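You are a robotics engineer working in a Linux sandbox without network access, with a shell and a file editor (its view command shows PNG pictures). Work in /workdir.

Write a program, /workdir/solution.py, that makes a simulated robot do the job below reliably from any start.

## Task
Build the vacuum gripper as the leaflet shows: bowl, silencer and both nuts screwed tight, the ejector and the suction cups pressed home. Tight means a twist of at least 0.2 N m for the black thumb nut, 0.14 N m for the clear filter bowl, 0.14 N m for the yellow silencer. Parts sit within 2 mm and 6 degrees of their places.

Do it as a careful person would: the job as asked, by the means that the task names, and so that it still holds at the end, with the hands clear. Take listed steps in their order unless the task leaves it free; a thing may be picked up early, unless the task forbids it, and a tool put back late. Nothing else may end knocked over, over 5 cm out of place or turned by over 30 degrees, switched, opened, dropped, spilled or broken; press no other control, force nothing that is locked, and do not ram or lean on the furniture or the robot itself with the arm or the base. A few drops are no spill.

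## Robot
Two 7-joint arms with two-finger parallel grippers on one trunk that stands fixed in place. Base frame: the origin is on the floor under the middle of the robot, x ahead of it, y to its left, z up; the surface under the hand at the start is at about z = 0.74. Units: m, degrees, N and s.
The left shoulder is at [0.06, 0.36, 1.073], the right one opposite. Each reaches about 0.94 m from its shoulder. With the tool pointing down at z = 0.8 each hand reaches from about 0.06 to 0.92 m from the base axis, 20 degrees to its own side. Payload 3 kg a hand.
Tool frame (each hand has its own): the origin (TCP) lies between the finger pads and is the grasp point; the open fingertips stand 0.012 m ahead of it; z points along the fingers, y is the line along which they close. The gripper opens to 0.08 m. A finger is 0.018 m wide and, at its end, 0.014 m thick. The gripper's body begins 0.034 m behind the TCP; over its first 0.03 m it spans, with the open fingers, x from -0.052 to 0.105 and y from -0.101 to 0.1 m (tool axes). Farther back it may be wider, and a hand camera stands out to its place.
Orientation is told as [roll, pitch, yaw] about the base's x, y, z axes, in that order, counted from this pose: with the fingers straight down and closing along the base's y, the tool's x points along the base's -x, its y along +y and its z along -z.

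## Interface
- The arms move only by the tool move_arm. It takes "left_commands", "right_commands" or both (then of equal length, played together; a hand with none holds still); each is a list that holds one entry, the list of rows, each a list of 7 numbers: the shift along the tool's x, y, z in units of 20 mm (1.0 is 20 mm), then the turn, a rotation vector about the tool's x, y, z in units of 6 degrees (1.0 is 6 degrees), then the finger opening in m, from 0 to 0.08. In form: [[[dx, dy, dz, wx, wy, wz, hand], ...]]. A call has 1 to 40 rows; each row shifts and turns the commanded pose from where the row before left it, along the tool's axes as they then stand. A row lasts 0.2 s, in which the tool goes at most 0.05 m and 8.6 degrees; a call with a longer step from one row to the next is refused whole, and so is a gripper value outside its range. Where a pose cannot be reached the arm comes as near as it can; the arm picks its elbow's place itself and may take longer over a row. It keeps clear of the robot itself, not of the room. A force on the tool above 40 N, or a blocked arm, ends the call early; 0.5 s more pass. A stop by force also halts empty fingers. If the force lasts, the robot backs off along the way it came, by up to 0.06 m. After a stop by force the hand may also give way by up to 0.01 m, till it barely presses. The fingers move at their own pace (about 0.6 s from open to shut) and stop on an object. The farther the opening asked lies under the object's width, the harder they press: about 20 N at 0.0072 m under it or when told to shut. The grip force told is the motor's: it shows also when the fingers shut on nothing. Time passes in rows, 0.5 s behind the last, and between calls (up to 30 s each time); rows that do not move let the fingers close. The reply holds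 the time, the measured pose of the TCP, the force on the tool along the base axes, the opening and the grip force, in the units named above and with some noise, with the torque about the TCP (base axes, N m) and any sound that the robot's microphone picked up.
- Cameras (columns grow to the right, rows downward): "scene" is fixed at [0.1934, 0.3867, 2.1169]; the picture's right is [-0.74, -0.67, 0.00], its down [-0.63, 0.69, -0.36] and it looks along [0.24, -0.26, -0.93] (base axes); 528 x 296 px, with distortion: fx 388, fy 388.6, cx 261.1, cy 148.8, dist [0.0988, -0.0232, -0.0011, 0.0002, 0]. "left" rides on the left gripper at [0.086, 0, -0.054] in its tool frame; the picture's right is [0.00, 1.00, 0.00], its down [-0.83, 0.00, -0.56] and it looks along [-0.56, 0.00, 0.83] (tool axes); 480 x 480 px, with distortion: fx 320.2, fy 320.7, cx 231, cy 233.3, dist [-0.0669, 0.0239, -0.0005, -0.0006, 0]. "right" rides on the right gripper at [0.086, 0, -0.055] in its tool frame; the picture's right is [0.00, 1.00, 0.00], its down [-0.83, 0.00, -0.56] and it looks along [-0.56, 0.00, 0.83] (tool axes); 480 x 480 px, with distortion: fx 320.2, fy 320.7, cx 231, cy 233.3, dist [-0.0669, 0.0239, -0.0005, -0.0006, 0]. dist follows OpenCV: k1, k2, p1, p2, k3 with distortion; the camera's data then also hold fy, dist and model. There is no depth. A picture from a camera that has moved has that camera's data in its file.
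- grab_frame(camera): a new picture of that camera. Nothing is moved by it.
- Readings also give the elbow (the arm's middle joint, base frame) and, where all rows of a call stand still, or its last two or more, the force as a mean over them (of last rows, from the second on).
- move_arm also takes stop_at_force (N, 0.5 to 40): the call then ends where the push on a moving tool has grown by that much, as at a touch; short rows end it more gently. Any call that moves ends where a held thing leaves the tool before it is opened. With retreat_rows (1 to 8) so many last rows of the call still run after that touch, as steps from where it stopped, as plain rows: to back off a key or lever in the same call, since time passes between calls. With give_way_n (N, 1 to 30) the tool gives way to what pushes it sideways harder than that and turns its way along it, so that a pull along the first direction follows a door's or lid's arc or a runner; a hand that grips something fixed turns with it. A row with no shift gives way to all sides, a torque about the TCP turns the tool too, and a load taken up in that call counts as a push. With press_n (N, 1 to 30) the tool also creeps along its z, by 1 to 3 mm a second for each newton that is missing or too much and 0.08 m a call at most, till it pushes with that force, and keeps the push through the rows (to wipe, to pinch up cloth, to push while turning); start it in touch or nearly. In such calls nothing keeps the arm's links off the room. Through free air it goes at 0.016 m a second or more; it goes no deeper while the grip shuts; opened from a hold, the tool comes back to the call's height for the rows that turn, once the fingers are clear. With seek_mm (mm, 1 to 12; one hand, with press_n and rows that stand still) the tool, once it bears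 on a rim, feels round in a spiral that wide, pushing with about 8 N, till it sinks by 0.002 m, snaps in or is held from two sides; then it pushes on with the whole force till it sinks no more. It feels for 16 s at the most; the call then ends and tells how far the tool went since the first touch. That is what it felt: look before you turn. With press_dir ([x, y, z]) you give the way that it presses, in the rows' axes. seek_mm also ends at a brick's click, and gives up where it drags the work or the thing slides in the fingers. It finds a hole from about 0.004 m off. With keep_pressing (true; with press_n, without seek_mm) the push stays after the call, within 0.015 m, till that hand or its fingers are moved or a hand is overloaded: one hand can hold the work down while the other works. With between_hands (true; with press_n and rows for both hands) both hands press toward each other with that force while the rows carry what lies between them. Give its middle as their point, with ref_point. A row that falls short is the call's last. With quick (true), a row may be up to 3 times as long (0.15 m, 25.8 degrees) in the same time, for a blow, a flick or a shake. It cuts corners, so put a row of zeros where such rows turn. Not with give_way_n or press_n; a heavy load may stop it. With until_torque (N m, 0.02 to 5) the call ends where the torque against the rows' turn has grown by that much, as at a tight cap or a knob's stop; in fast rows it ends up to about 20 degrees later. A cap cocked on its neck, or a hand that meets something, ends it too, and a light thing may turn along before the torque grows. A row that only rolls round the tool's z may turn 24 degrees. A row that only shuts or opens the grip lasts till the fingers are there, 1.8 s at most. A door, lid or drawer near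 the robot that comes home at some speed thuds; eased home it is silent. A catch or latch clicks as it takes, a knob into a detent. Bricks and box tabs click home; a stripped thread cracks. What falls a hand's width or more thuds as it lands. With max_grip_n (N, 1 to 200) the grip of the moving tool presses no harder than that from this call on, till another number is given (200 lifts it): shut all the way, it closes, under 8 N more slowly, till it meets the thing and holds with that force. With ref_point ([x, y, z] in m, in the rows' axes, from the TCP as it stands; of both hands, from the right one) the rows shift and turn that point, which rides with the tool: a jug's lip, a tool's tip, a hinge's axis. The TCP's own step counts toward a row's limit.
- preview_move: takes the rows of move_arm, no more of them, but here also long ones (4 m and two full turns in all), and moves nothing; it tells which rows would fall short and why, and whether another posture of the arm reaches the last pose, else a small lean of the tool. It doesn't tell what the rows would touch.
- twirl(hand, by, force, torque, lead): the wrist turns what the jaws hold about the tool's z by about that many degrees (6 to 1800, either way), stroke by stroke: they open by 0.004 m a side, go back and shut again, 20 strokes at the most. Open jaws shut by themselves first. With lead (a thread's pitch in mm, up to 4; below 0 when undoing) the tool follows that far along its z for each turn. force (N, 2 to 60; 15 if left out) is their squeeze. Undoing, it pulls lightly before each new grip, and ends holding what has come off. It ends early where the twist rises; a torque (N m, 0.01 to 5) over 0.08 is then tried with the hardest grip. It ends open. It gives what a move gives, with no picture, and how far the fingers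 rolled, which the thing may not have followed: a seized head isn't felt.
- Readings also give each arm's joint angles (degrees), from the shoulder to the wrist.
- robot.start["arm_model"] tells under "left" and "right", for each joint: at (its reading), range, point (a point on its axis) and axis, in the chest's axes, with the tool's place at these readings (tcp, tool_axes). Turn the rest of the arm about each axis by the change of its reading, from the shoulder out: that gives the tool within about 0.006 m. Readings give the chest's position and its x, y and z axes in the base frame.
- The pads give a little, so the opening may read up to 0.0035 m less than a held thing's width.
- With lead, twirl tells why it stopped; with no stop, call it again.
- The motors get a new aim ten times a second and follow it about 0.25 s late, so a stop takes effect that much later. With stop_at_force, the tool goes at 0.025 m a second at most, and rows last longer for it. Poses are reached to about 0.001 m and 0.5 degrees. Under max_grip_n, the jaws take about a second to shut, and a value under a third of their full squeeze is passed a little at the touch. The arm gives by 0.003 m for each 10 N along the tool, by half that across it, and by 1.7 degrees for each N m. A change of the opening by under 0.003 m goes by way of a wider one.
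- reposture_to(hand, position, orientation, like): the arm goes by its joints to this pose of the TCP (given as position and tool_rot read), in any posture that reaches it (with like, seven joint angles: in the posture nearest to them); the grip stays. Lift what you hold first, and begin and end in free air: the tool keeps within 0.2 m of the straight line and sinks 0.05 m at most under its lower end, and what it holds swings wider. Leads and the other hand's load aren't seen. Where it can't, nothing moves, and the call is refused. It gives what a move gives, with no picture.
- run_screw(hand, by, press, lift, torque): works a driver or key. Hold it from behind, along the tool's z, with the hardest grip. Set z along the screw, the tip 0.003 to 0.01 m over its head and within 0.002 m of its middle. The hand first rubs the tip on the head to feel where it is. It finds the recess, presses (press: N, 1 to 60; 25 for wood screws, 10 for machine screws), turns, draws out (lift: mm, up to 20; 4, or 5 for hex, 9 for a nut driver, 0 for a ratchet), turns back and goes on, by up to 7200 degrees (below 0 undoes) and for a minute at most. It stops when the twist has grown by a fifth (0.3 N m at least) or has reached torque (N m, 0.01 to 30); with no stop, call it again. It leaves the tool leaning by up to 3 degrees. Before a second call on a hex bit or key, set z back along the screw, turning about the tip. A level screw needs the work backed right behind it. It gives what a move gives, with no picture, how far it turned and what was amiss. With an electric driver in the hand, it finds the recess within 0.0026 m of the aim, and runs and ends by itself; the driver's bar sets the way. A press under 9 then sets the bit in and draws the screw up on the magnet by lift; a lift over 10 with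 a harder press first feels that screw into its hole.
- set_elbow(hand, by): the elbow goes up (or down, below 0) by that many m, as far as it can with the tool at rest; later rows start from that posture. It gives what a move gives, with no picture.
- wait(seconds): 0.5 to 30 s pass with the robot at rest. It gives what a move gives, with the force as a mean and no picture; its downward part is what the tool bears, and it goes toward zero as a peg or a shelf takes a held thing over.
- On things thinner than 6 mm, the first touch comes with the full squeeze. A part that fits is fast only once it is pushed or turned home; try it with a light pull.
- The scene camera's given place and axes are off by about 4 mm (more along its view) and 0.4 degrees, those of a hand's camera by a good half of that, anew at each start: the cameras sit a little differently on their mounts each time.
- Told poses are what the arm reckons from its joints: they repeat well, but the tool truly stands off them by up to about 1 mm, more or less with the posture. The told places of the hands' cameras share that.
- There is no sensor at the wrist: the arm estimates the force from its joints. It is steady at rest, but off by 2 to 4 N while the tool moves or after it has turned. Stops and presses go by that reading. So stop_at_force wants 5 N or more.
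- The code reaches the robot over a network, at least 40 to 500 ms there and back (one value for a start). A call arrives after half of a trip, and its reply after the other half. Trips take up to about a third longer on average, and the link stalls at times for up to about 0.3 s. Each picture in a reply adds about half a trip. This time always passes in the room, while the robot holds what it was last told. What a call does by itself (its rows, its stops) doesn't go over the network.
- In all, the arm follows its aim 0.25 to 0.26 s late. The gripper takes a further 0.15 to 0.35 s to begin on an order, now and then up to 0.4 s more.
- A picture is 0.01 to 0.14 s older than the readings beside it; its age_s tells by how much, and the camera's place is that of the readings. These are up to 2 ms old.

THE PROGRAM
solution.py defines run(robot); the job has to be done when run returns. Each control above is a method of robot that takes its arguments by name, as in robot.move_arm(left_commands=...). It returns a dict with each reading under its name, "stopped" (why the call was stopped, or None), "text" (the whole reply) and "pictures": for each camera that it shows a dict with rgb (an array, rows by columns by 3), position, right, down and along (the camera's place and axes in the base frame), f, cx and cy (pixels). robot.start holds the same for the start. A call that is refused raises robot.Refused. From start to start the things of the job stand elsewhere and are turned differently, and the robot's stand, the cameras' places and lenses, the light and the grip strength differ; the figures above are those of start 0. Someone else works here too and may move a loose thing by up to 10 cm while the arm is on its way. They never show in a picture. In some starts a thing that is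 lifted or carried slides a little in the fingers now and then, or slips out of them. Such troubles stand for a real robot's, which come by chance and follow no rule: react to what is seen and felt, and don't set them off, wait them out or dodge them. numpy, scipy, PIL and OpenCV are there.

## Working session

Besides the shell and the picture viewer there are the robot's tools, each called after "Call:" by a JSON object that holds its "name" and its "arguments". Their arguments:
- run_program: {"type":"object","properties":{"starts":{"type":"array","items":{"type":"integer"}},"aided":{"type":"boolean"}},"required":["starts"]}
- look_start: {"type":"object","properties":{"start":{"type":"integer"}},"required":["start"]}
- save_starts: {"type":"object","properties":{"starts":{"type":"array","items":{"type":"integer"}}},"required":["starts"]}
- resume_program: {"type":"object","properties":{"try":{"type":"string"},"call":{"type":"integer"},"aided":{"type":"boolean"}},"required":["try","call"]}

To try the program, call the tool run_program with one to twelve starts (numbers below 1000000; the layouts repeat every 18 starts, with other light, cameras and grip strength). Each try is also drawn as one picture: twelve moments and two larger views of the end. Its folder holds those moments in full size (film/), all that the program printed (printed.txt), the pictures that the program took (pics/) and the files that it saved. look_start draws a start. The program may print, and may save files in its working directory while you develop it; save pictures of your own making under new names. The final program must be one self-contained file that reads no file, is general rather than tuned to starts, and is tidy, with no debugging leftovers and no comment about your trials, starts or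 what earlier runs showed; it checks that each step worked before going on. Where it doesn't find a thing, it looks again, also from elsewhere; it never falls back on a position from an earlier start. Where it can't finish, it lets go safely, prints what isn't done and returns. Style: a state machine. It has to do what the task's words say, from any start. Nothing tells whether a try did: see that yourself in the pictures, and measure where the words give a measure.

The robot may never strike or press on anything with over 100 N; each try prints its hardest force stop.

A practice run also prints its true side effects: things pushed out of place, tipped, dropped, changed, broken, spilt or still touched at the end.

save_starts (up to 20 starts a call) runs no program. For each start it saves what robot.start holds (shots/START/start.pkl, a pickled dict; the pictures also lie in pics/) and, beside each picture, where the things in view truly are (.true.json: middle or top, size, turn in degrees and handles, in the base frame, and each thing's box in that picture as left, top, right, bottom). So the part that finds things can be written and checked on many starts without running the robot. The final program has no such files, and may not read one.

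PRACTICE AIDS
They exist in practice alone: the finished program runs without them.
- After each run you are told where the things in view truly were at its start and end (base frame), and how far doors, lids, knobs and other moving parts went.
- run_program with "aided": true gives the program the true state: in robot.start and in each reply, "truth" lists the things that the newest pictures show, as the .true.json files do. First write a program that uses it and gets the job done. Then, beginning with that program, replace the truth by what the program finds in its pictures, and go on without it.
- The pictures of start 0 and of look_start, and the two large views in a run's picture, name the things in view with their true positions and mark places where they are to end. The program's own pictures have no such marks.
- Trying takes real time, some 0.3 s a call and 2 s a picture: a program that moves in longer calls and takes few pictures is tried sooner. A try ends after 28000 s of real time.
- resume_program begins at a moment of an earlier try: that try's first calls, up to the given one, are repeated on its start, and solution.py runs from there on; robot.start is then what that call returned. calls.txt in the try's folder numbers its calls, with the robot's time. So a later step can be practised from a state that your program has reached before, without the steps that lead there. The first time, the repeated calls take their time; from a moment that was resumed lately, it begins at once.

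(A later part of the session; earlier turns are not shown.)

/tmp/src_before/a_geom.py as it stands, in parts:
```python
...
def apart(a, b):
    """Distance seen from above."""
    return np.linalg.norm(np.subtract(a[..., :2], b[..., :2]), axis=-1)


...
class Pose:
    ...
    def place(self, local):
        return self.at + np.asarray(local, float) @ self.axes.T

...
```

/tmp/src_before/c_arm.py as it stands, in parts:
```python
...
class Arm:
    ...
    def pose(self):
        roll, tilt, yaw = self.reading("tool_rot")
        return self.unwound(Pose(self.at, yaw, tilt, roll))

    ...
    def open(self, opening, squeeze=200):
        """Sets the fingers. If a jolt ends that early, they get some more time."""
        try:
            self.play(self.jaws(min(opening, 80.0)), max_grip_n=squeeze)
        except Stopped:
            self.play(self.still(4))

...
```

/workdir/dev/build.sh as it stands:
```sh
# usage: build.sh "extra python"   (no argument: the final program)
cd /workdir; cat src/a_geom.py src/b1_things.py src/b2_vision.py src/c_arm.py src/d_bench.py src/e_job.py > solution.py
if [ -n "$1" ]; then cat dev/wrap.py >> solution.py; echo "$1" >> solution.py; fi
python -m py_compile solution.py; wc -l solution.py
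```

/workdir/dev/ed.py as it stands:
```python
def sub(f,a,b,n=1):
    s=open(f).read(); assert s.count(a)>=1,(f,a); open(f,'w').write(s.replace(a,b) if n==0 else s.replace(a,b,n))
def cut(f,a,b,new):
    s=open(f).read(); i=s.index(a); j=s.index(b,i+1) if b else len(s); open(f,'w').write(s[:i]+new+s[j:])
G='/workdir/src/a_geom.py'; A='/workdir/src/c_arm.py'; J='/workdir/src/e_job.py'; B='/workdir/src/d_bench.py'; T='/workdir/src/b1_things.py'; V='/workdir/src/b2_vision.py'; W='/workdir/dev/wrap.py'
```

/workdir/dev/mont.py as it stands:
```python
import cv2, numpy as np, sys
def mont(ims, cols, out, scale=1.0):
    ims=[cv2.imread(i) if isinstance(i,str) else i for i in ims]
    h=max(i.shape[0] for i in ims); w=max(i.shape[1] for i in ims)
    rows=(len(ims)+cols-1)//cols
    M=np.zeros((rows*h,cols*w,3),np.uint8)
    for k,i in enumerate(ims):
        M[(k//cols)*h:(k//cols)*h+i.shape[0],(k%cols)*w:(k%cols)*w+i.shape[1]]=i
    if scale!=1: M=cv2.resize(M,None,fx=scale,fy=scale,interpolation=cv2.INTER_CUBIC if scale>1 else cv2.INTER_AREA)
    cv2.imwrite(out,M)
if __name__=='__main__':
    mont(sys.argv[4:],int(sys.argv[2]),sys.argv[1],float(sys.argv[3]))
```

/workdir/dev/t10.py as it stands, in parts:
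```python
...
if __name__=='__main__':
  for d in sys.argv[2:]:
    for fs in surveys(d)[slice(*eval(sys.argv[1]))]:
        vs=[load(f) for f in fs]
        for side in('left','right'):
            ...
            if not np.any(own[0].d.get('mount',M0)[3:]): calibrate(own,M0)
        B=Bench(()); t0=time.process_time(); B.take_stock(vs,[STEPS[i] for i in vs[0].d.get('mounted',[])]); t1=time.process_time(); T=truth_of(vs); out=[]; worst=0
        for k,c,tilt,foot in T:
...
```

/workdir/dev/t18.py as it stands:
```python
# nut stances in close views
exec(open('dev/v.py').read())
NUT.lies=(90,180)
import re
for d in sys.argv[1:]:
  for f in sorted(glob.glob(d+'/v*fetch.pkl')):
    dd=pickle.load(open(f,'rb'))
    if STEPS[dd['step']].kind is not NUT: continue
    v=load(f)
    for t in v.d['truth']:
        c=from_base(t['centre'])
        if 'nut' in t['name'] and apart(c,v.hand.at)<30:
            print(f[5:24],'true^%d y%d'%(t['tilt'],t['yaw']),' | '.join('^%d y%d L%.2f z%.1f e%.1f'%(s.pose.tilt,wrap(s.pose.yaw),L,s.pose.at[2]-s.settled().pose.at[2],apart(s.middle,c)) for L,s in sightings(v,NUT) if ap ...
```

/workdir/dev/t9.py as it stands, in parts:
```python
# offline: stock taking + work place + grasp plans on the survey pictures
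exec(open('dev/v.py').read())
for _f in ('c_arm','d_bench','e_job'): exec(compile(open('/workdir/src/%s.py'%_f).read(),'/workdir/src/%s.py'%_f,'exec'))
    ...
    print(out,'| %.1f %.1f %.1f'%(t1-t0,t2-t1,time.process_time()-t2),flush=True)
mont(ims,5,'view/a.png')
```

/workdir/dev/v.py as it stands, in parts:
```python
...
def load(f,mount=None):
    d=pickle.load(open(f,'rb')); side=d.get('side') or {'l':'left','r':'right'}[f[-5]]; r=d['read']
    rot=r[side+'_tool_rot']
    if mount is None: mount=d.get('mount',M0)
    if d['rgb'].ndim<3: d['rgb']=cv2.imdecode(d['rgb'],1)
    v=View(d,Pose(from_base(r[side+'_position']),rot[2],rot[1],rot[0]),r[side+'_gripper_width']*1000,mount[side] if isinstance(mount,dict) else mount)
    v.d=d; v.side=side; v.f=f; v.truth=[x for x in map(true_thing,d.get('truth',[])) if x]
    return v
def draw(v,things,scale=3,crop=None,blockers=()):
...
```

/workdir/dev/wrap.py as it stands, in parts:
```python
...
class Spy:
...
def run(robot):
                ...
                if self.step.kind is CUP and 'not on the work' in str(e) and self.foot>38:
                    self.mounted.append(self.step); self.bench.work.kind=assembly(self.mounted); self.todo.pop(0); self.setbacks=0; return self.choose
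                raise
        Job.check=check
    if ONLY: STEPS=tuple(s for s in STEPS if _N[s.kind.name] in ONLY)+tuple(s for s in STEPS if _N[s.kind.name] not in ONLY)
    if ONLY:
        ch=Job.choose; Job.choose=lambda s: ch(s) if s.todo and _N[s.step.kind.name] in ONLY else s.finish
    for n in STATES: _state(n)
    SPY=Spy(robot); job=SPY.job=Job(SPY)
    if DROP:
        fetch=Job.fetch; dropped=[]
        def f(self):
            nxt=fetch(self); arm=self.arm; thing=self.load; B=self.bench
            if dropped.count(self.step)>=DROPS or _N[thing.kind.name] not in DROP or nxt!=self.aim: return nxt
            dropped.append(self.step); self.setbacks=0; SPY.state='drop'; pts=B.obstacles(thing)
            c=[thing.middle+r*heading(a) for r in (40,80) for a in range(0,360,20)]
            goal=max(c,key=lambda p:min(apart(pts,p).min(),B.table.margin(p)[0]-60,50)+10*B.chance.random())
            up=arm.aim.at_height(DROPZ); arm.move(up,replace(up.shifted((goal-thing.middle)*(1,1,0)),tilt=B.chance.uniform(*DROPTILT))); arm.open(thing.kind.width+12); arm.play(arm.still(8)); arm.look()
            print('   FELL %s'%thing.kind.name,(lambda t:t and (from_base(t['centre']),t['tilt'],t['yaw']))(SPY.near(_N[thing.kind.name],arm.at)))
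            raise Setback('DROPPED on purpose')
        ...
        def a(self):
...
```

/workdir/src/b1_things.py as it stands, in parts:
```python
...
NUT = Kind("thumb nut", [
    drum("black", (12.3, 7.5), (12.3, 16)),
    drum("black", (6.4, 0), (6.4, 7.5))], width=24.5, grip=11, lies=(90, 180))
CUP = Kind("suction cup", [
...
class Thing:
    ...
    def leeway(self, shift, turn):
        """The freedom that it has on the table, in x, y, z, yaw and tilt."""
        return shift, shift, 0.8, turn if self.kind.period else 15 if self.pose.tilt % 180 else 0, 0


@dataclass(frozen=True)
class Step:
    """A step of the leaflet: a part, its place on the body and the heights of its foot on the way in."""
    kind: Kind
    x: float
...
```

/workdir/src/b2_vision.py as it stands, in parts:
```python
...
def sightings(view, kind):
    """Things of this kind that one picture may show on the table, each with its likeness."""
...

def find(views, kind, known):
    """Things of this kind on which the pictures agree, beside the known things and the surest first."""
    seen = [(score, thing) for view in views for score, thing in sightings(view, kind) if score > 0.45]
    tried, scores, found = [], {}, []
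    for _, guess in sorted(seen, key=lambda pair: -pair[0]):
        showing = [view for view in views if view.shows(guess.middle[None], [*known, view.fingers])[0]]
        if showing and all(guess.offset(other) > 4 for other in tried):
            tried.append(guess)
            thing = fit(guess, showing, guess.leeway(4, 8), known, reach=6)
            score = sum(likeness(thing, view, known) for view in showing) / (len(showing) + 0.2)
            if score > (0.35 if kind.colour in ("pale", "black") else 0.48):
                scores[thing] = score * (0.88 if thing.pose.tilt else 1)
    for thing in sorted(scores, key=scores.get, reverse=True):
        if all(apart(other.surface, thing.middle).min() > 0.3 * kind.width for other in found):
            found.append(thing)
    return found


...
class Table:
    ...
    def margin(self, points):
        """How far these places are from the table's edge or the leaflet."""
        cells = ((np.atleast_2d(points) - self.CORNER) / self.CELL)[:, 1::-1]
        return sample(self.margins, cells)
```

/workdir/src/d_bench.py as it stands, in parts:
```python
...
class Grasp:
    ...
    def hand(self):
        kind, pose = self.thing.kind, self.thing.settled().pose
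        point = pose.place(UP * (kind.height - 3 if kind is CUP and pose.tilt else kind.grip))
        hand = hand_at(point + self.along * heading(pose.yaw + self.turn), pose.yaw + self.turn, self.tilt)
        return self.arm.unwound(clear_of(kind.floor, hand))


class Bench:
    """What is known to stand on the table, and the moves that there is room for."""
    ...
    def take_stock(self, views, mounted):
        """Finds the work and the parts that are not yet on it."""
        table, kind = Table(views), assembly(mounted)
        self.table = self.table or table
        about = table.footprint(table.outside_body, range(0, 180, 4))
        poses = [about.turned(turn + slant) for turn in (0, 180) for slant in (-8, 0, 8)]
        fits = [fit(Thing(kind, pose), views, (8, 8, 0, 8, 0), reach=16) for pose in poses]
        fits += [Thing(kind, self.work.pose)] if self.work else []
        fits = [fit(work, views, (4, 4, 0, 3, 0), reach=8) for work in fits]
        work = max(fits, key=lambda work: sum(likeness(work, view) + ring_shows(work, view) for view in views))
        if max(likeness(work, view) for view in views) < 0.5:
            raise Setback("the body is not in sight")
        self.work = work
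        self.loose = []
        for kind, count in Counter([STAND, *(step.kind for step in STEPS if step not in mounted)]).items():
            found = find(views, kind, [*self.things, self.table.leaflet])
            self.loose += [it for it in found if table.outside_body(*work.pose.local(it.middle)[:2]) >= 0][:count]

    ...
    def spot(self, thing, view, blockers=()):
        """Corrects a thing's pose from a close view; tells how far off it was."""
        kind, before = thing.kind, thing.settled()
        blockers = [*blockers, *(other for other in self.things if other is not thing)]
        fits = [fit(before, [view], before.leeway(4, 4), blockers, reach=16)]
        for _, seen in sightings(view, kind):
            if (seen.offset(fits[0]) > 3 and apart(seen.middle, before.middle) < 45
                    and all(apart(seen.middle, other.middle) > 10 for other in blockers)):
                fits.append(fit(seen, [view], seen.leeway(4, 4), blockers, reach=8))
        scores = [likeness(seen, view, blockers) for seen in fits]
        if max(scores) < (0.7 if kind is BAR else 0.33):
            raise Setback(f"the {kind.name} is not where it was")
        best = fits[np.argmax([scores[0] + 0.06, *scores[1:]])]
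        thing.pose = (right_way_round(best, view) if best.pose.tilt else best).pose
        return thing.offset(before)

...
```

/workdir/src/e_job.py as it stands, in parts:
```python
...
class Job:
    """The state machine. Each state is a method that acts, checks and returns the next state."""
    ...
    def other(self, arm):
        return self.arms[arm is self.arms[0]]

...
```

```bash
cd /workdir && tail -8 /tmp/1.txt | head -3; python dev/t18.py runs/028* | grep -v "true^0 " | cut -c10-150
```

```text
020_start55/v0332 cpu4.6 n5 worst3.8 
Traceback (most recent call last):
  File "/workdir/dev/t10.py", line 21, in <module>
79/v0139_f true^90 y73 ^0 y0 L0.65 z0.0 e3.2 | ^90 y-16 L0.88 z0.4 e0.8 | ^180 y0 L0.65 z0.4 e7.1
79/v0141_f true^180 y-71 ^0 y0 L0.87 z-1.9 e2.6 | ^90 y-12 L0.68 z-0.8 e6.4 | ^180 y0 L0.88 z0.4 e0.6
79/v0182_f true^90 y73 ^0 y0 L0.63 z0.0 e3.1 | ^90 y-17 L0.88 z0.4 e0.9 | ^180 y0 L0.61 z0.3 e7.0
79/v0184_f true^180 y-107 ^0 y0 L0.87 z-1.8 e3.1 | ^90 y-14 L0.68 z-0.8 e6.8 | ^180 y0 L0.88 z0.5 e0.3
79/v0263_f true^90 y73 ^0 y0 L0.51 z0.2 e3.4 | ^90 y-15 L0.85 z0.2 e0.5 | ^180 y0 L0.43 z0.3 e6.8
79/v0267_f true^90 y73 ^0 y0 L0.48 z1.0 e2.3 | ^90 y-18 L0.68 z0.4 e0.7 | ^180 y0 L0.41 z0.9 e5.6
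81/v0215_f true^90 y129 ^0 y0 L0.49 z0.3 e3.3 | ^90 y39 L0.75 z0.3 e0.7 | ^180 y0 L0.43 z0.2 e5.9
81/v0217_f true^90 y129 ^0 y0 L0.64 z1.1 e3.0 | ^90 y37 L0.84 z0.8 e0.4 | ^180 y0 L0.36 z0.6 e4.4
81/v0272_f true^180 y-112 ^0 y0 L0.87 z-1.8 e3.1 | ^90 y-44 L0.69 z-0.8 e6.8 | ^180 y0 L0.88 z0.5 e0.1
81/v0274_f true^180 y-112 ^0 y0 L0.85 z-1.7 e3.3 | ^90 y-64 L0.72 z-0.9 e7.0 | ^180 y0 L0.88 z0.7 e0.2
81/v0314_f true^180 y-113 ^0 y0 L0.87 z-1.8 e3.8 | ^90 y-94 L0.72 z-0.9 e7.5 | ^180 y0 L0.89 z0.6 e0.8
81/v0351_f true^180 y-116 ^0 y0 L0.76 z-1.5 e4.1 | ^90 y-30 L0.70 z0.3 e8.6 | ^180 y0 L0.78 z0.5 e0.7
81/v0394_f true^180 y-116 ^0 y0 L0.78 z-1.6 e3.8 | ^90 y-26 L0.67 z0.3 e8.3 | ^180 y0 L0.80 z0.5 e0.5
81/v0436_f true^180 y-115 ^0 y0 L0.88 z-1.8 e3.2 | ^90 y-86 L0.72 z-0.9 e6.9 | ^180 y0 L0.88 z0.6 e0.4
81/v0519_f true^180 y-88 ^0 y0 L0.72 z-1.1 e3.9 | ^90 y-9 L0.66 z0.4 e7.7 | ^180 y0 L0.76 z0.5 e0.2
81/v0590_f true^180 y-88 ^0 y0 L0.66 z-0.3 e5.6 | ^90 y60 L0.65 z-2.2 e1.8 | ^180 y0 L0.89 z1.0 e0.5
81/v0592_f true^180 y-88 ^0 y0 L0.68 z-0.4 e5.5 | ^90 y60 L0.68 z-2.1 e2.0 | ^180 y0 L0.89 z0.9 e0.5
81/v0605_f true^90 y55 ^0 y0 L0.55 z0.5 e2.8 | ^90 y145 L0.83 z0.7 e0.1 | ^180 y0 L0.42 z0.6 e4.6
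81/v0701_f true^180 y167 ^0 y0 L0.84 z-1.7 e3.0 | ^90 y164 L0.67 z0.2 e2.6 | ^180 y0 L0.84 z0.5 e0.5
83/v0402_f true^180 y-85 ^0 y0 L0.87 z-2.4 e2.4 | ^90 y-25 L0.69 z-1.0 e6.4 | ^180 y0 L0.88 z0.0 e0.8
83/v0404_f true^180 y-85 ^0 y0 L0.60 z-0.7 e4.3 | ^90 y158 L0.63 z-1.6 e1.7 | ^180 y0 L0.90 z0.5 e0.8
83/v0492_f true^180 y-51 ^0 y0 L0.87 z-2.3 e2.9 | ^90 y-23 L0.61 z-1.1 e6.8 | ^180 y0 L0.88 z0.1 e0.4
83/v0574_f true^45 y146 ^0 y0 L0.49 z0.1 e2.4 | ^90 y125 L0.49 z0.3 e2.2 | ^180 y0 L0.42 z0.2 e6.2
83/v0616_f true^73 y161 ^0 y0 L0.41 z0.0 e2.0 | ^90 y145 L0.49 z0.2 e1.6 | ^180 y0 L0.51 z-0.1 e7.4
83/v0618_f true^73 y161 ^0 y0 L0.44 z-0.0 e2.9 | ^90 y168 L0.57 z-1.0 e6.3 | ^180 y0 L0.45 z0.6 e10.1
83/v0620_f true^73 y161 ^0 y0 L0.38 z-1.0 e3.5 | ^90 y-15 L0.57 z-0.4 e3.1 | ^180 y0 L0.48 z0.9 e9.4
83/v0622_f true^73 y161 ^0 y0 L0.45 z0.9 e1.2 | ^90 y-23 L0.69 z0.9 e4.3 | ^180 y0 L0.38 z0.3 e9.9
83/v0655_f true^73 y161 ^0 y0 L0.58 z-0.3 e1.4 | ^90 y130 L0.60 z0.2 e1.6 | ^180 y0 L0.65 z0.1 e6.7
85/v0098_f true^180 y93 ^0 y0 L0.85 z-2.0 e5.4 | ^90 y-41 L0.68 z-1.1 e9.4 | ^180 y0 L0.89 z0.2 e1.9
85/v0140_f true^180 y92 ^0 y0 L0.85 z-2.1 e5.0 | ^90 y-56 L0.68 z-0.9 e8.8 | ^180 y0 L0.88 z0.2 e2.0
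85/v0182_f true^180 y88 ^0 y0 L0.81 z-1.8 e4.3 | ^90 y11 L0.65 z-0.9 e8.0 | ^180 y0 L0.86 z0.2 e1.1
85/v0224_f true^180 y100 ^0 y0 L0.78 z-1.8 e4.6 | ^90 y-173 L0.67 z0.1 e4.2 | ^180 y0 L0.85 z0.1 e1.1
85/v0248_f true^180 y100 ^0 y0 L0.65 z-0.6 e5.6 | ^90 y159 L0.72 z-1.7 e2.7 | ^180 y0 L0.87 z0.6 e0.4
85/v0276_f true^90 y-106 ^0 y0 L0.55 z-0.0 e2.4 | ^90 y-13 L0.84 z0.2 e2.0 | ^180 y0 L0.49 z0.3 e5.0
85/v0278_f true^90 y-106 ^0 y0 L0.79 z-0.2 e2.0 | ^90 y-14 L0.78 z-0.0 e2.0 | ^180 y0 L0.65 z0.8 e6.3
85/v0291_f true^90 y-48 ^0 y0 L0.57 z1.2 e2.7 | ^90 y39 L0.78 z0.5 e1.4 | ^180 y0 L0.39 z0.9 e6.2
85/v0330_f true^180 y-81 ^0 y0 L0.79 z-1.6 e4.5 | ^90 y-175 L0.63 z0.1 e3.9 | ^180 y0 L0.83 z0.2 e1.2
85/v0332_f true^180 y-81 ^0 y0 L0.65 z-0.8 e6.3 | ^90 y143 L0.64 z-1.9 e3.3 | ^180 y0 L0.89 z0.4 e1.0
85/v0345_f true^45 y178 ^0 y0 L0.46 z0.5 e1.9 | ^90 y97 L0.67 z-0.0 e1.7 | ^180 y0 L0.39 z0.4 e8.8
85/v0347_f true^45 y178 ^0 y0 L0.53 z0.5 e2.3 | ^90 y93 L0.71 z0.2 e1.4 | ^180 y0 L0.41 z0.9 e6.5
85/v0404_f true^45 y95 ^0 y0 L0.41 z-0.0 e1.5 | ^90 y-56 L0.57 z-0.5 e4.7 | ^180 y0 L0.44 z0.6 e7.8
85/v0406_f true^45 y95 ^90 y-65 L0.51 z-0.2 e5.1
85/v0463_f true^180 y91 ^0 y0 L0.87 z-2.1 e4.9 | ^90 y-73 L0.64 z-1.0 e8.7 | ^180 y0 L0.88 z0.1 e1.7
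85/v0505_f true^180 y91 ^0 y0 L0.85 z-2.0 e4.6 | ^90 y-29 L0.65 z-1.0 e8.5 | ^180 y0 L0.88 z0.2 e1.4
85/v0547_f true^149 y56 ^0 y0 L0.57 z0.1 e3.5 | ^90 y163 L0.66 z-0.1 e1.1 | ^180 y0 L0.49 z0.3 e2.5
85/v0620_f true^178 y78 
85/v0660_f true^179 y60 
```

```bash
cd /workdir && python - <<'EOF'
exec(open('dev/ed.py').read())
sub(T,"lies=(90, 180))","lies=(45, 90, 180))")
cut(T,"        return shift, shift, 0.8,","\n\n@dataclass(frozen=True)\nclass Step",'''        if self.kind.period:
            return shift, shift, 0.8, turn, 0
        return shift, shift, 0.3, 15 if self.pose.tilt % 180 else 0, 0
''')
sub('dev/t18.py',"NUT.lies=(90,180)\n","")
EOF
(python dev/t18.py runs/028* runs/027* runs/024* runs/025* > /tmp/0.txt &  timeout 570 python dev/t10.py 1,None runs/028* > /tmp/1.txt 2>&1; wait); python - <<'EOF'
import re,collections,numpy as np
D=collections.defaultdict(list)
for l in open('/tmp/0.txt'):
    t=int(re.search(r'true\^(\d+)',l)[1]); S={int(a):(float(b),float(e)) for a,b,e in re.findall(r' \^(\d+) y\S+ L(\S+) z\S+ e(\S+)',l)}
    if t in S: D[t].append((S[t][0],S[t][1],*[S[t][0]-S.get(o,(0,))[0] for o in(0,45,90,180)]))
    else: print(l[:150].rstrip())
np.set_printoptions(suppress=True,precision=2)
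for t,v in D.items(): print(t,len(v)); print(np.percentile(v,(0,5,50,100),axis=0))
EOF
awk 'NF>4' /tmp/1.txt | cut -c1-170;  python dev/t10.py 0,1 runs/024_start71
```

```text
028_start83/v0616_f true^73 y161 ^0 y0 L0.41 z0.0 e2.0 | ^90 y146 L0.53 z0.0 e1.7 | ^180 y0 L0.51 z-0.0 e7.4 | ^45 y-103 L0.53 z0.0 e2.7
028_start83/v0618_f true^73 y161 ^0 y0 L0.44 z0.0 e2.8 | ^90 y-16 L0.59 z-0.0 e3.6 | ^180 y0 L0.43 z0.1 e10.7 | ^45 y-132 L0.73 z0.1 e3.4
028_start83/v0620_f true^73 y161 ^0 y0 L0.49 z-0.1 e3.6 | ^90 y-15 L0.57 z-0.0 e3.4 | ^180 y0 L0.43 z0.1 e10.6 | ^45 y-125 L0.65 z0.0 e3.0
028_start83/v0622_f true^73 y161 ^0 y0 L0.45 z0.1 e1.2 | ^90 y-23 L0.69 z0.2 e3.6 | ^180 y0 L0.40 z0.0 e10.4 | ^45 y149 L0.73 z0.1 e2.4
028_start83/v0655_f true^73 y161 ^0 y0 L0.58 z-0.0 e1.4 | ^90 y131 L0.60 z0.0 e1.7 | ^180 y0 L0.64 z0.0 e6.8 | ^45 y-122 L0.64 z-0.0 e3.1
028_start85/v0547_f true^149 y56 ^0 y0 L0.57 z0.0 e3.5 | ^90 y162 L0.62 z-0.0 e1.1 | ^180 y0 L0.46 z0.0 e2.6 | ^45 y152 L0.60 z0.0 e1.6
028_start85/v0620_f true^178 y78 ^45 y-94 L0.29 z-0.0 e16.6
028_start85/v0660_f true^179 y60
0 82
[[ 0.58  0.1   0.   -0.08 -0.13  0.08]
 [ 0.66  0.3   0.   -0.05  0.02  0.12]
 [ 0.86  0.75  0.    0.    0.09  0.2 ]
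 [ 0.89  2.6   0.    0.06  0.13  0.35]]
90 20
[[ 0.32  0.4   0.   -0.22  0.    0.05]
 [ 0.48  0.49  0.04 -0.11  0.    0.19]
 [ 0.79  0.8   0.26  0.08  0.    0.33]
 [ 0.88  7.6   0.49  0.31  0.    0.49]]
180 24
[[ 0.74  0.1   0.   -0.01  0.05  0.  ]
 [ 0.78  0.32  0.03  0.09  0.09  0.  ]
 [ 0.88  0.7   0.11  0.15  0.23  0.  ]
 [ 0.9   1.9   0.31  0.35  0.4   0.  ]]
45 5
[[0.61 0.6  0.23 0.   0.   0.14]
 [0.62 0.76 0.23 0.   0.   0.17]
 [0.69 1.5  0.24 0.   0.05 0.34]
 [0.8  2.7  0.64 0.   0.34 0.64]]
028_start79/v0155 cpu6.0 n13 worst1.4 umb nut[496. 597.]^180:5mm^45
028_start81/v0244 cpu4.9 n13 worst1.2 umb nut[865. 266.]^90:4mm^180
028_start81/v0324 cpu4.8 n13 worst1.6 umb nut[865. 266.]^90:2mm^0
028_start81/v0366 cpu4.9 n13 worst1.4 umb nut[865. 266.]^90:5mm^180
028_start81/v0451 cpu4.7 n13 worst1.4 umb nut[865. 266.]^90:3mm^0
028_start81/v0491 cpu4.7 n13 worst2.8 umb nut[378. 514.]^180:2mm^0
028_start81/v0563 cpu4.6 n13 worst1.5 umb nut[865. 266.]^90:2mm^0 umb nut[234. 477.]^180:0mm^0
028_start81/v0823 cpu4.4 n12 worst1.7 umb nut[865. 266.]^90:2mm^0
028_start83/v0547 cpu5.4 n13 worst2.0 umb nut[598. 411.]^45:2mm^0
028_start83/v0588 cpu5.6 n13 worst1.7 umb nut[601. 407.]^73:2mm^0
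028_start83/v0628 cpu5.1 n13 worst1.8 umb nut[601. 407.]^73:2mm^45
028_start85/v0376 cpu6.4 n12 worst1.5 umb nut[508. 187.]^45:3mm^0
028_start85/v0519 cpu6.8 n12 worst2.0 umb nut[496. 328.]^149:3mm^0
024_start71/v0004 cpu5.3 n13 worst1.7 umb nut[383. 402.]^0:2mm^180
```

```bash
cd /workdir && grep "true^0 " /tmp/0.txt | awk '{gsub("L","",$6); if ($6<0.7) print}' | cut -c1-140; python - <<'EOF'
exec(open('dev/ed.py').read())
sub(T,"lies=(45, 90, 180))","lies=(90, 180))")
sub(V,"def find(views, kind, known):",'''def credence(thing, earlier):
    """How readily a stance is believed. A thing hardly topples without leaving its place."""
    moved = earlier and all(other.pose.tilt or apart(other.middle, thing.middle) > 10 for other in earlier)
    return 1.0 if not thing.pose.tilt else 0.95 if moved else 0.75


def find(views, kind, known, earlier):''')
sub(V,"score * (0.88 if thing.pose.tilt else 1)","score * credence(thing, earlier)")
sub(B,"""        self.work = work
        self.loose = []
""","""        self.work, self.loose, earlier = work, [], self.loose
""")
sub(B,"find(views, kind, [*self.things, self.table.leaflet])","find(views, kind, [*self.things, self.table.leaflet], earlier)")
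sub(B,"        best = fits[np.argmax([scores[0] + 0.06, *scores[1:]])]\n","        best = fits[np.argmax(np.multiply(scores, [1.07, *(credence(seen, [before]) for seen in fits[1:])]))]\n")
sub('dev/t10.py',"  for d in sys.argv[2:]:\n","  for d in sys.argv[2:]:\n    B=Bench(())\n")
sub('dev/t10.py',"B=Bench(()); t0=","t0=")
EOF
(timeout 570 python dev/t10.py 0,None runs/028*[93] runs/024_start71 > /tmp/0.txt 2>&1 & timeout 570 python dev/t10.py 0,None runs/028*[15]  > /tmp/1.txt 2>&1; wait); wc -l /tmp/0.txt /tmp/1.txt; cat /tmp/0.txt /tmp/1.txt | awk 'NF>4' | cut -c1-170
```

```text
028_start79/v0280_f true^0 y0 ^0 y0 0.64 z0.0 e1.6 | ^90 y26 L0.59 z0.0 e4.5 | ^180 y0 L0.56 z0.1 e4.2 | ^45 y-144 L0.65 z-0.0 e0.8
028_start81/v0660_f true^0 y122 ^0 y0 0.58 z0.0 e0.1 | ^90 y-139 L0.52 z0.0 e2.7 | ^180 y0 L0.50 z0.1 e5.6 | ^45 y176 L0.57 z-0.0 e2.0
028_start85/v0261_f true^0 y-14 ^0 y0 0.64 z-0.0 e2.1 | ^90 y100 L0.77 z0.1 e4.7 | ^180 y0 L0.46 z0.1 e4.3 | ^45 y146 L0.72 z-0.0 e5.4
028_start85/v0263_f true^0 y-14 ^0 y0 0.66 z-0.0 e2.0 | ^90 y139 L0.77 z0.1 e2.1 | ^180 y0 L0.46 z0.0 e4.5 | ^45 y145 L0.73 z-0.1 e3.3
028_start85/v0419_f true^0 y173 ^0 y0 0.61 z-0.0 e1.1 | ^90 y-156 L0.61 z-0.0 e7.6 | ^180 y0 L0.35 z0.0 e5.7 | ^45 y25 L0.65 z-0.1 e1.8
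  32 /tmp/0.txt
  34 /tmp/1.txt
  66 total
028_start83/v0547 cpu6.0 n13 worst2.0 umb nut[598. 411.]^45:2mm^0
028_start83/v0588 cpu5.8 n13 worst1.7 umb nut[601. 407.]^73:2mm^0
028_start83/v0628 cpu5.8 n13 worst1.8 umb nut[601. 407.]^73:1mm^0
028_start81/v0491 cpu6.4 n13 worst2.1 umb nut[378. 514.]^180:2mm^0
028_start81/v0563 cpu6.2 n13 worst2.4 umb nut[234. 477.]^180:0mm^0
028_start85/v0376 cpu6.5 n12 worst1.5 umb nut[508. 187.]^45:3mm^0
028_start85/v0519 cpu6.4 n12 worst2.0 umb nut[496. 328.]^149:3mm^0
```

```bash
cd /workdir && cat > /tmp/x.py <<'EOF'
exec(open('dev/v.py').read())
ims=[];ms=[]
for n in('85/v0261','85/v0419','79/v0280','81/v0660','83/v0574'):
    v=load('runs/028_start%s_fetch.pkl'%n); s=min((s for L,s in sightings(v,NUT) if s.pose.tilt==0),key=lambda s:apart(s.middle,v.hand.at))
    v.d['rgb']=np.uint8(255*(v.d['rgb']/255)**0.6); ims.append(draw(v,[s],3,300)); v.d['rgb']=np.uint8(v.masks['black']*200)[...,None].repeat(3,2); ms.append(draw(v,[s],3,300))
mont(ims+ms,5,'view/a.png')
EOF
python /tmp/x.py
```

```text
(no output)
```

View /workdir/view/a.png

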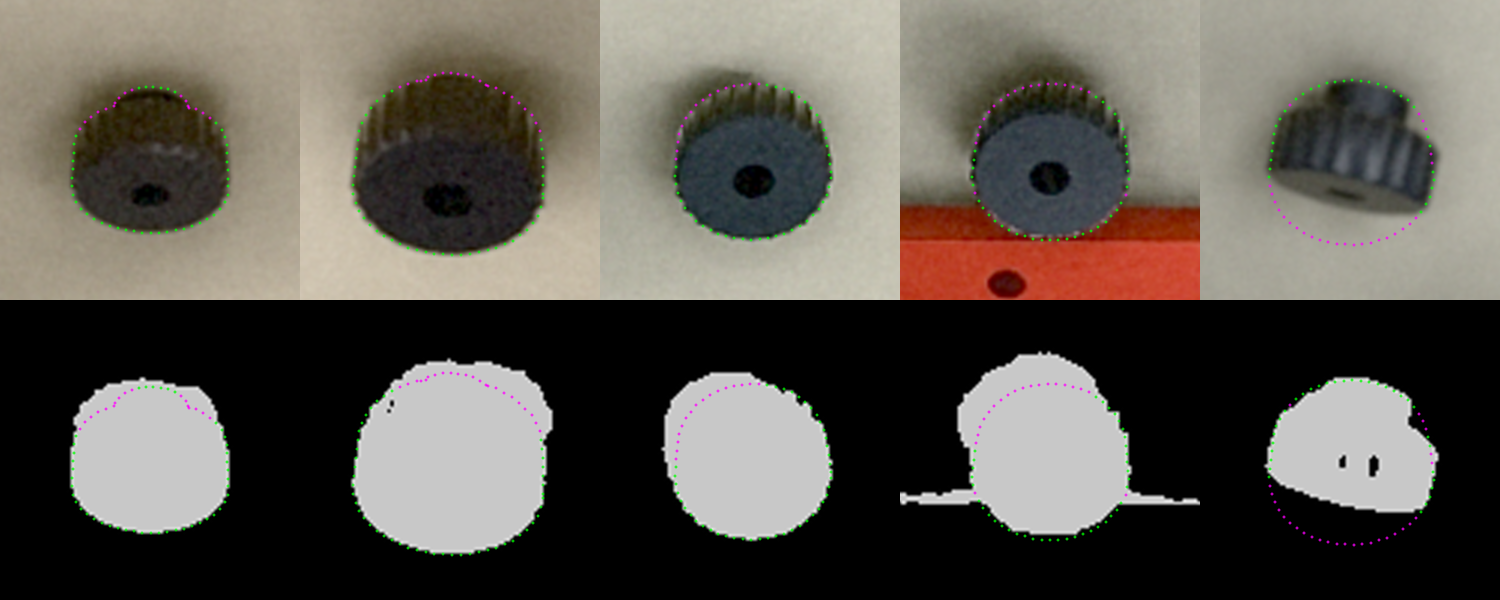

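```bash
cd /workdir && python - <<'EOF'
exec(open('dev/ed.py').read())
sub(W,"SPY=Spy(robot); job=SPY.job=Job(SPY)","SPY=Spy(robot); job=SPY.job=Job(SPY); rng0=np.random.default_rng(int(np.asarray(robot.start['pictures']['left']['rgb']).sum()))")
sub(W,"tilt=B.chance.uniform(*DROPTILT)","tilt=rng0.uniform(*DROPTILT)")
sub(W,"min(apart(pts,p).min(),B.table.margin(p)[0]-60,50)+10*B.chance.random()","min(apart(pts,p).min(),B.table.margin(p)[0]-150,40)+10*rng0.random()-0.03*apart(p,B.work.middle)")
EOF
sh dev/build.sh "SCREW=False; SKIP=True; ONLY=('nut',); DROP=('nut',); DROPS=3; DROPZ=70; DROPTILT=(0,35)"
```

```text
1646 solution.py
```

Call:
{"name": "run_program", "arguments": {"starts": [81,83,85,79], "aided": true}}

```text
start 81: the program ran to its end; ended at 2062 s after 922 calls; force stops 0; side effects: none; picture: runs/029_start81/film.png
truly, at the start (base frame, m): silver gripper body middle [0.599, 0.138, 0.766], turned -117.0 degrees; red cross bar middle [0.517, 0.448, 0.753], turned 45.0 degrees; red cross bar middle [0.77, 0.407, 0.753], turned -12.0 degrees; white filter element middle [0.755, 0.055, 0.764], turned 168.0 degrees; black thumb nut middle [0.635, 0.469, 0.748], turned -17.0 degrees; black thumb nut middle [0.661, 0.302, 0.748], turned -72.0 degrees; blue suction cup middle [0.435, -0.227, 0.752], turned -32.0 degrees; blue suction cup middle [0.377, -0.081, 0.752], turned -76.0 degrees; blue suction cup middle [0.58, -0.188, 0.752], turned -52.0 degrees; blue suction cup middle [0.658, -0.041, 0.752], turned 24.0 degrees; clear filter bowl middle [0.721, 0.236, 0.758], turned -25.0 degrees; yellow silencer middle [0.742, -0.209, 0.763], turned 143.0 degrees; black cartridge stand middle [0.555, -0.06, 0.749], turned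 -90.0 degrees; leaflet middle [0.892, 0.052, 0.873], turned -88.0 degrees
truly, at the end (base frame, m): silver gripper body middle [0.542, 0.089, 0.766], turned -90.0 degrees; red cross bar middle [0.517, 0.448, 0.753], turned 45.0 degrees; red cross bar middle [0.77, 0.407, 0.753], turned -12.0 degrees; white filter element middle [0.755, 0.055, 0.764], turned 168.0 degrees; black thumb nut middle [0.542, 0.013, 0.794], turned 90.0 degrees; black thumb nut middle [0.541, 0.165, 0.794], turned 137.0 degrees; blue suction cup middle [0.435, -0.227, 0.752], turned -32.0 degrees; blue suction cup middle [0.377, -0.081, 0.752], turned -76.0 degrees; blue suction cup middle [0.58, -0.188, 0.752], turned -52.0 degrees; blue suction cup middle [0.658, -0.041, 0.752], turned 24.0 degrees; red ejector cartridge middle [0.426, 0.051, 0.764], turned -156.0 degrees; clear filter bowl middle [0.721, 0.236, 0.758], turned -25.0 degrees; yellow silencer middle [0.742, -0.209, 0.763], turned 143.0 degrees

start 83: the program ran to its end; ended at 1404 s after 731 calls; force stops 0; side effects: none; picture: runs/029_start83/film.png
truly, at the start (base frame, m): silver gripper body middle [0.599, 0.109, 0.766], turned -82.0 degrees; red cross bar middle [0.533, 0.301, 0.753], turned -52.0 degrees; red cross bar middle [0.414, 0.147, 0.753], turned 45.0 degrees; black thumb nut middle [0.671, 0.359, 0.748], turned -37.0 degrees; black thumb nut middle [0.701, 0.508, 0.748], turned -77.0 degrees; blue suction cup middle [0.358, -0.144, 0.752], turned 88.0 degrees; blue suction cup middle [0.51, -0.249, 0.752], turned -138.0 degrees; blue suction cup middle [0.698, -0.077, 0.752], turned -81.0 degrees; blue suction cup middle [0.452, -0.056, 0.752], turned 109.0 degrees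; red ejector cartridge middle [0.739, -0.064, 0.764], turned -179.0 degrees; clear filter bowl middle [0.648, -0.146, 0.758], turned -59.0 degrees; yellow silencer middle [0.499, -0.132, 0.763], turned 100.0 degrees; black cartridge stand middle [0.555, -0.06, 0.749], turned -90.0 degrees; leaflet middle [0.908, 0.142, 0.873], turned -88.0 degrees
truly, at the end (base frame, m): silver gripper body middle [0.552, 0.083, 0.766], turned -90.0 degrees; red cross bar middle [0.533, 0.301, 0.753], turned -52.0 degrees; red cross bar middle [0.414, 0.147, 0.753], turned 45.0 degrees; white filter element middle [0.445, 0.008, 0.764], turned 35.0 degrees; black thumb nut middle [0.553, 0.159, 0.794], turned -69.0 degrees; black thumb nut middle [0.552, 0.007, 0.794], turned 127.0 degrees; blue suction cup middle [0.358, -0.144, 0.752], turned 88.0 degrees; blue suction cup middle [0.51, -0.249, 0.752], turned -138.0 degrees; blue suction cup middle [0.698, -0.077, 0.752], turned -81.0 degrees; blue suction cup middle [0.452, -0.056, 0.752], turned 109.0 degrees; red ejector cartridge middle [0.739, -0.064, 0.764], turned -179.0 degrees; clear filter bowl middle [0.648, -0.146, 0.758], turned -59.0 degrees; yellow silencer middle [0.499, -0.132, 0.763], turned 100.0 degrees

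start 85: the program ran to its end; ended at 1364 s after 704 calls; force stops 0; side effects: none; picture: runs/029_start85/film.png
truly, at the start (base frame, m): silver gripper body middle [0.554, 0.174, 0.766], turned -150.0 degrees; red cross bar middle [0.416, 0.335, 0.753], turned -89.0 degrees; red cross bar middle [0.684, 0.459, 0.753], turned 21.0 degrees; white filter element middle [0.598, -0.155, 0.764], turned -84.0 degrees; black thumb nut middle [0.751, 0.171, 0.748], turned 132.0 degrees; black thumb nut middle [0.685, 0.309, 0.748], turned -14.0 degrees; blue suction cup middle [0.749, 0.008, 0.752], turned -94.0 degrees; blue suction cup middle [0.413, 0.083, 0.752], turned -108.0 degrees; blue suction cup middle [0.6, -0.236, 0.752], turned 127.0 degrees; blue suction cup middle [0.775, -0.172, 0.752], turned 103.0 degrees; red ejector cartridge middle [0.65, -0.037, 0.764], turned -5.0 degrees; clear filter bowl middle [0.673, 0.012, 0.758], turned -70.0 degrees; yellow silencer middle [0.544, -0.161, 0.763], turned 87.0 degrees; black cartridge stand middle [0.555, -0.06, 0.749], turned -90.0 degrees; leaflet middle [0.896, 0.111, 0.873], turned -94.0 degrees
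truly, at the end (base frame, m): silver gripper body middle [0.541, 0.091, 0.766], turned -89.0 degrees; red cross bar middle [0.416, 0.335, 0.753], turned -89.0 degrees; red cross bar middle [0.684, 0.459, 0.753], turned 21.0 degrees; white filter element middle [0.598, -0.155, 0.764], turned -84.0 degrees; black thumb nut middle [0.541, 0.015, 0.794], turned -76.0 degrees; black thumb nut middle [0.54, 0.167, 0.794], turned -76.0 degrees; blue suction cup middle [0.749, 0.008, 0.752], turned -94.0 degrees; blue suction cup middle [0.413, 0.083, 0.752], turned -108.0 degrees; blue suction cup middle [0.6, -0.236, 0.752], turned 127.0 degrees; blue suction cup middle [0.775, -0.172, 0.752], turned 103.0 degrees; red ejector cartridge middle [0.65, -0.037, 0.764], turned -5.0 degrees; clear filter bowl middle [0.673, 0.012, 0.758], turned -70.0 degrees; yellow silencer middle [0.544, -0.161, 0.763], turned 87.0 degrees

start 79: the program ran to its end; ended at 1744 s after 856 calls; force stops 0; side effects: none; picture: runs/029_start79/film.png
truly, at the start (base frame, m): silver gripper body middle [0.635, 0.188, 0.766], turned -98.0 degrees; red cross bar middle [0.449, 0.382, 0.753], turned -101.0 degrees; red cross bar middle [0.745, 0.447, 0.753], turned 39.0 degrees; white filter element middle [0.535, 0.302, 0.764], turned 48.0 degrees; black thumb nut middle [0.618, 0.399, 0.748], turned 54.0 degrees; black thumb nut middle [0.552, 0.444, 0.748], turned -167.0 degrees; blue suction cup middle [0.525, 0.161, 0.752], turned -47.0 degrees; blue suction cup middle [0.813, 0.155, 0.752], turned -160.0 degrees; blue suction cup middle [0.799, -0.031, 0.752], turned 91.0 degrees; blue suction cup middle [0.628, -0.069, 0.752], turned -92.0 degrees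; red ejector cartridge middle [0.716, 0.323, 0.764], turned 28.0 degrees; clear filter bowl middle [0.502, 0.258, 0.758], turned -44.0 degrees; yellow silencer middle [0.789, 0.213, 0.763], turned 73.0 degrees; black cartridge stand middle [0.605, -0.01, 0.749], turned -90.0 degrees
truly, at the end (base frame, m): silver gripper body middle [0.472, 0.02, 0.766], turned -89.0 degrees; red cross bar middle [0.449, 0.382, 0.753], turned -101.0 degrees; red cross bar middle [0.745, 0.447, 0.753], turned 39.0 degrees; white filter element middle [0.535, 0.302, 0.764], turned 48.0 degrees; black thumb nut middle [0.473, -0.056, 0.794], turned -134.0 degrees; black thumb nut middle [0.471, 0.096, 0.794], turned -91.0 degrees; blue suction cup middle [0.525, 0.161, 0.752], turned -47.0 degrees; blue suction cup middle [0.813, 0.155, 0.752], turned -160.0 degrees; blue suction cup middle [0.799, -0.031, 0.752], turned 91.0 degrees; blue suction cup middle [0.628, -0.069, 0.752], turned -92.0 degrees; red ejector cartridge middle [0.716, 0.323, 0.764], turned 28.0 degrees; clear filter bowl middle [0.44, 0.28, 0.758], turned -30.0 degrees; yellow silencer middle [0.789, 0.213, 0.763], turned 73.0 degrees
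```

```bash
cd /workdir; python dev/ev.py runs/029* | grep -v slides | sed 's/FELL thumb nut (array//g; s/| [0-9]* nut fetch: DROPPED on purpose//g' | cut -c1-2600
```

```text
79 w2 | 53 nut ([457., 497.,   8.]), 180, -80.0)  | 94 nut ([549., 427.,   8.]), 180, 31.0)  | 135 nut fetch: thumb nut is not in fingers | 180 nut UP^90 | 218 nut UP^90 | 256 nut UP^0 | 287 nut ([487., 375.,  18.]), 180, 153.0)  | 343 nut check: thumb nut is not on work | 385 nut UP^90 | 423 nut UP^0 | 484 nut UP^0 | 514 nut ([637., 305.,   8.]), 180, -71.0)  | 563 nut UP^45 | 593 nut ([630., 167.,   8.]), 180, -64.0)  | 642 nut UP^0 | 673 nut ([524., 243.,  12.]), 90, -17.0)  | 721 nut UP^90 | 759 nut UP^90 | 797 nut UP^0 | 844 elem Not done: filter element, filter bowl, ejector, silencer, cross bar, cross 
81 w2 | 52 nut ([573., 432.,   8.]), 180, 95.0)  | 94 nut ([560., 303.,   8.]), 180, 163.0)  | 143 nut UP^90 | 181 nut UP^0 | 212 nut fetch: thumb nut is not where it was | 245 nut ([555., 347.,   8.]), 180, -36.0)  | 294 nut UP^90 | 332 nut UP^0 | 392 nut UP^90 | 430 nut UP^91 | 430 nut set_aside: 8 (left): held thing left tool | 467 nut LUMP w23.4 | 467 nut UP^90 | 506 nut UP^90 | 544 nut UP^0 | 575 nut ([587., 368.,   8.]), 180, 72.0)  | 624 nut UP^90 | 662 nut UP^0 | 693 nut ([477., 274.,   8.]), 180, 157.0)  | 742 nut UP^90 | 780 nut UP^0 | 811 nut ([486., 262.,  13.]), 90, -117.0)  | 860 nut UP^0 | 910 elem Not done: filter element, filter bowl, ejector, silencer, cross bar, cross 
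83 w0 | 53 nut ([577., 466.,   8.]), 180, 84.0)  | 95 nut ([660., 508.,   8.]), 0, -78.0)  | 136 nut ([599., 501.,   8.]), 180, -161.0)  | 185 nut UP^90 | 223 nut UP^90 | 261 nut UP^0 | 322 nut UP^0 | 353 nut ([480., 344.,   8.]), 0, -32.0)  | 394 nut ([495., 438.,   8.]), 180, 59.0)  | 443 nut UP^180 | 481 nut UP^90 | 519 nut UP^0 | 550 nut ([540., 455.,   8.]), 180, -2.0)  | 599 nut UP^90 | 630 nut fetch: row 4 (row 4: joint 6 at its end (1 is at shoulder); short by 0.005  | 673 nut UP^0 | 719 elem Not done: filter element, filter bowl, ejector, silencer, cross bar, cross 
85 w0 | 52 nut ([598., 317.,   8.]), 0, -18.0)  | 94 nut ([550., 288.,   8.]), 180, 174.0)  | 136 nut ([609., 200.,   8.]), 180, 1.0)  | 186 nut UP^90 | 225 nut UP^0 | 286 nut UP^0 | 317 nut fetch: thumb nut is not in fingers | 355 nut ([540., 166.,  54.]), 0, -77.0)  | 405 nut UP^50 | 436 nut ([540., 166.,  54.]), 0, -77.0)  | 486 nut UP^90 | 525 nut UP^0 | 556 nut ([543., 293.,   8.]), 180, -78.0)  | 606 nut UP^90 | 645 nut UP^0 | 692 elem Not done: filter element, filter bowl, ejector, silencer, cross bar, cross 
```

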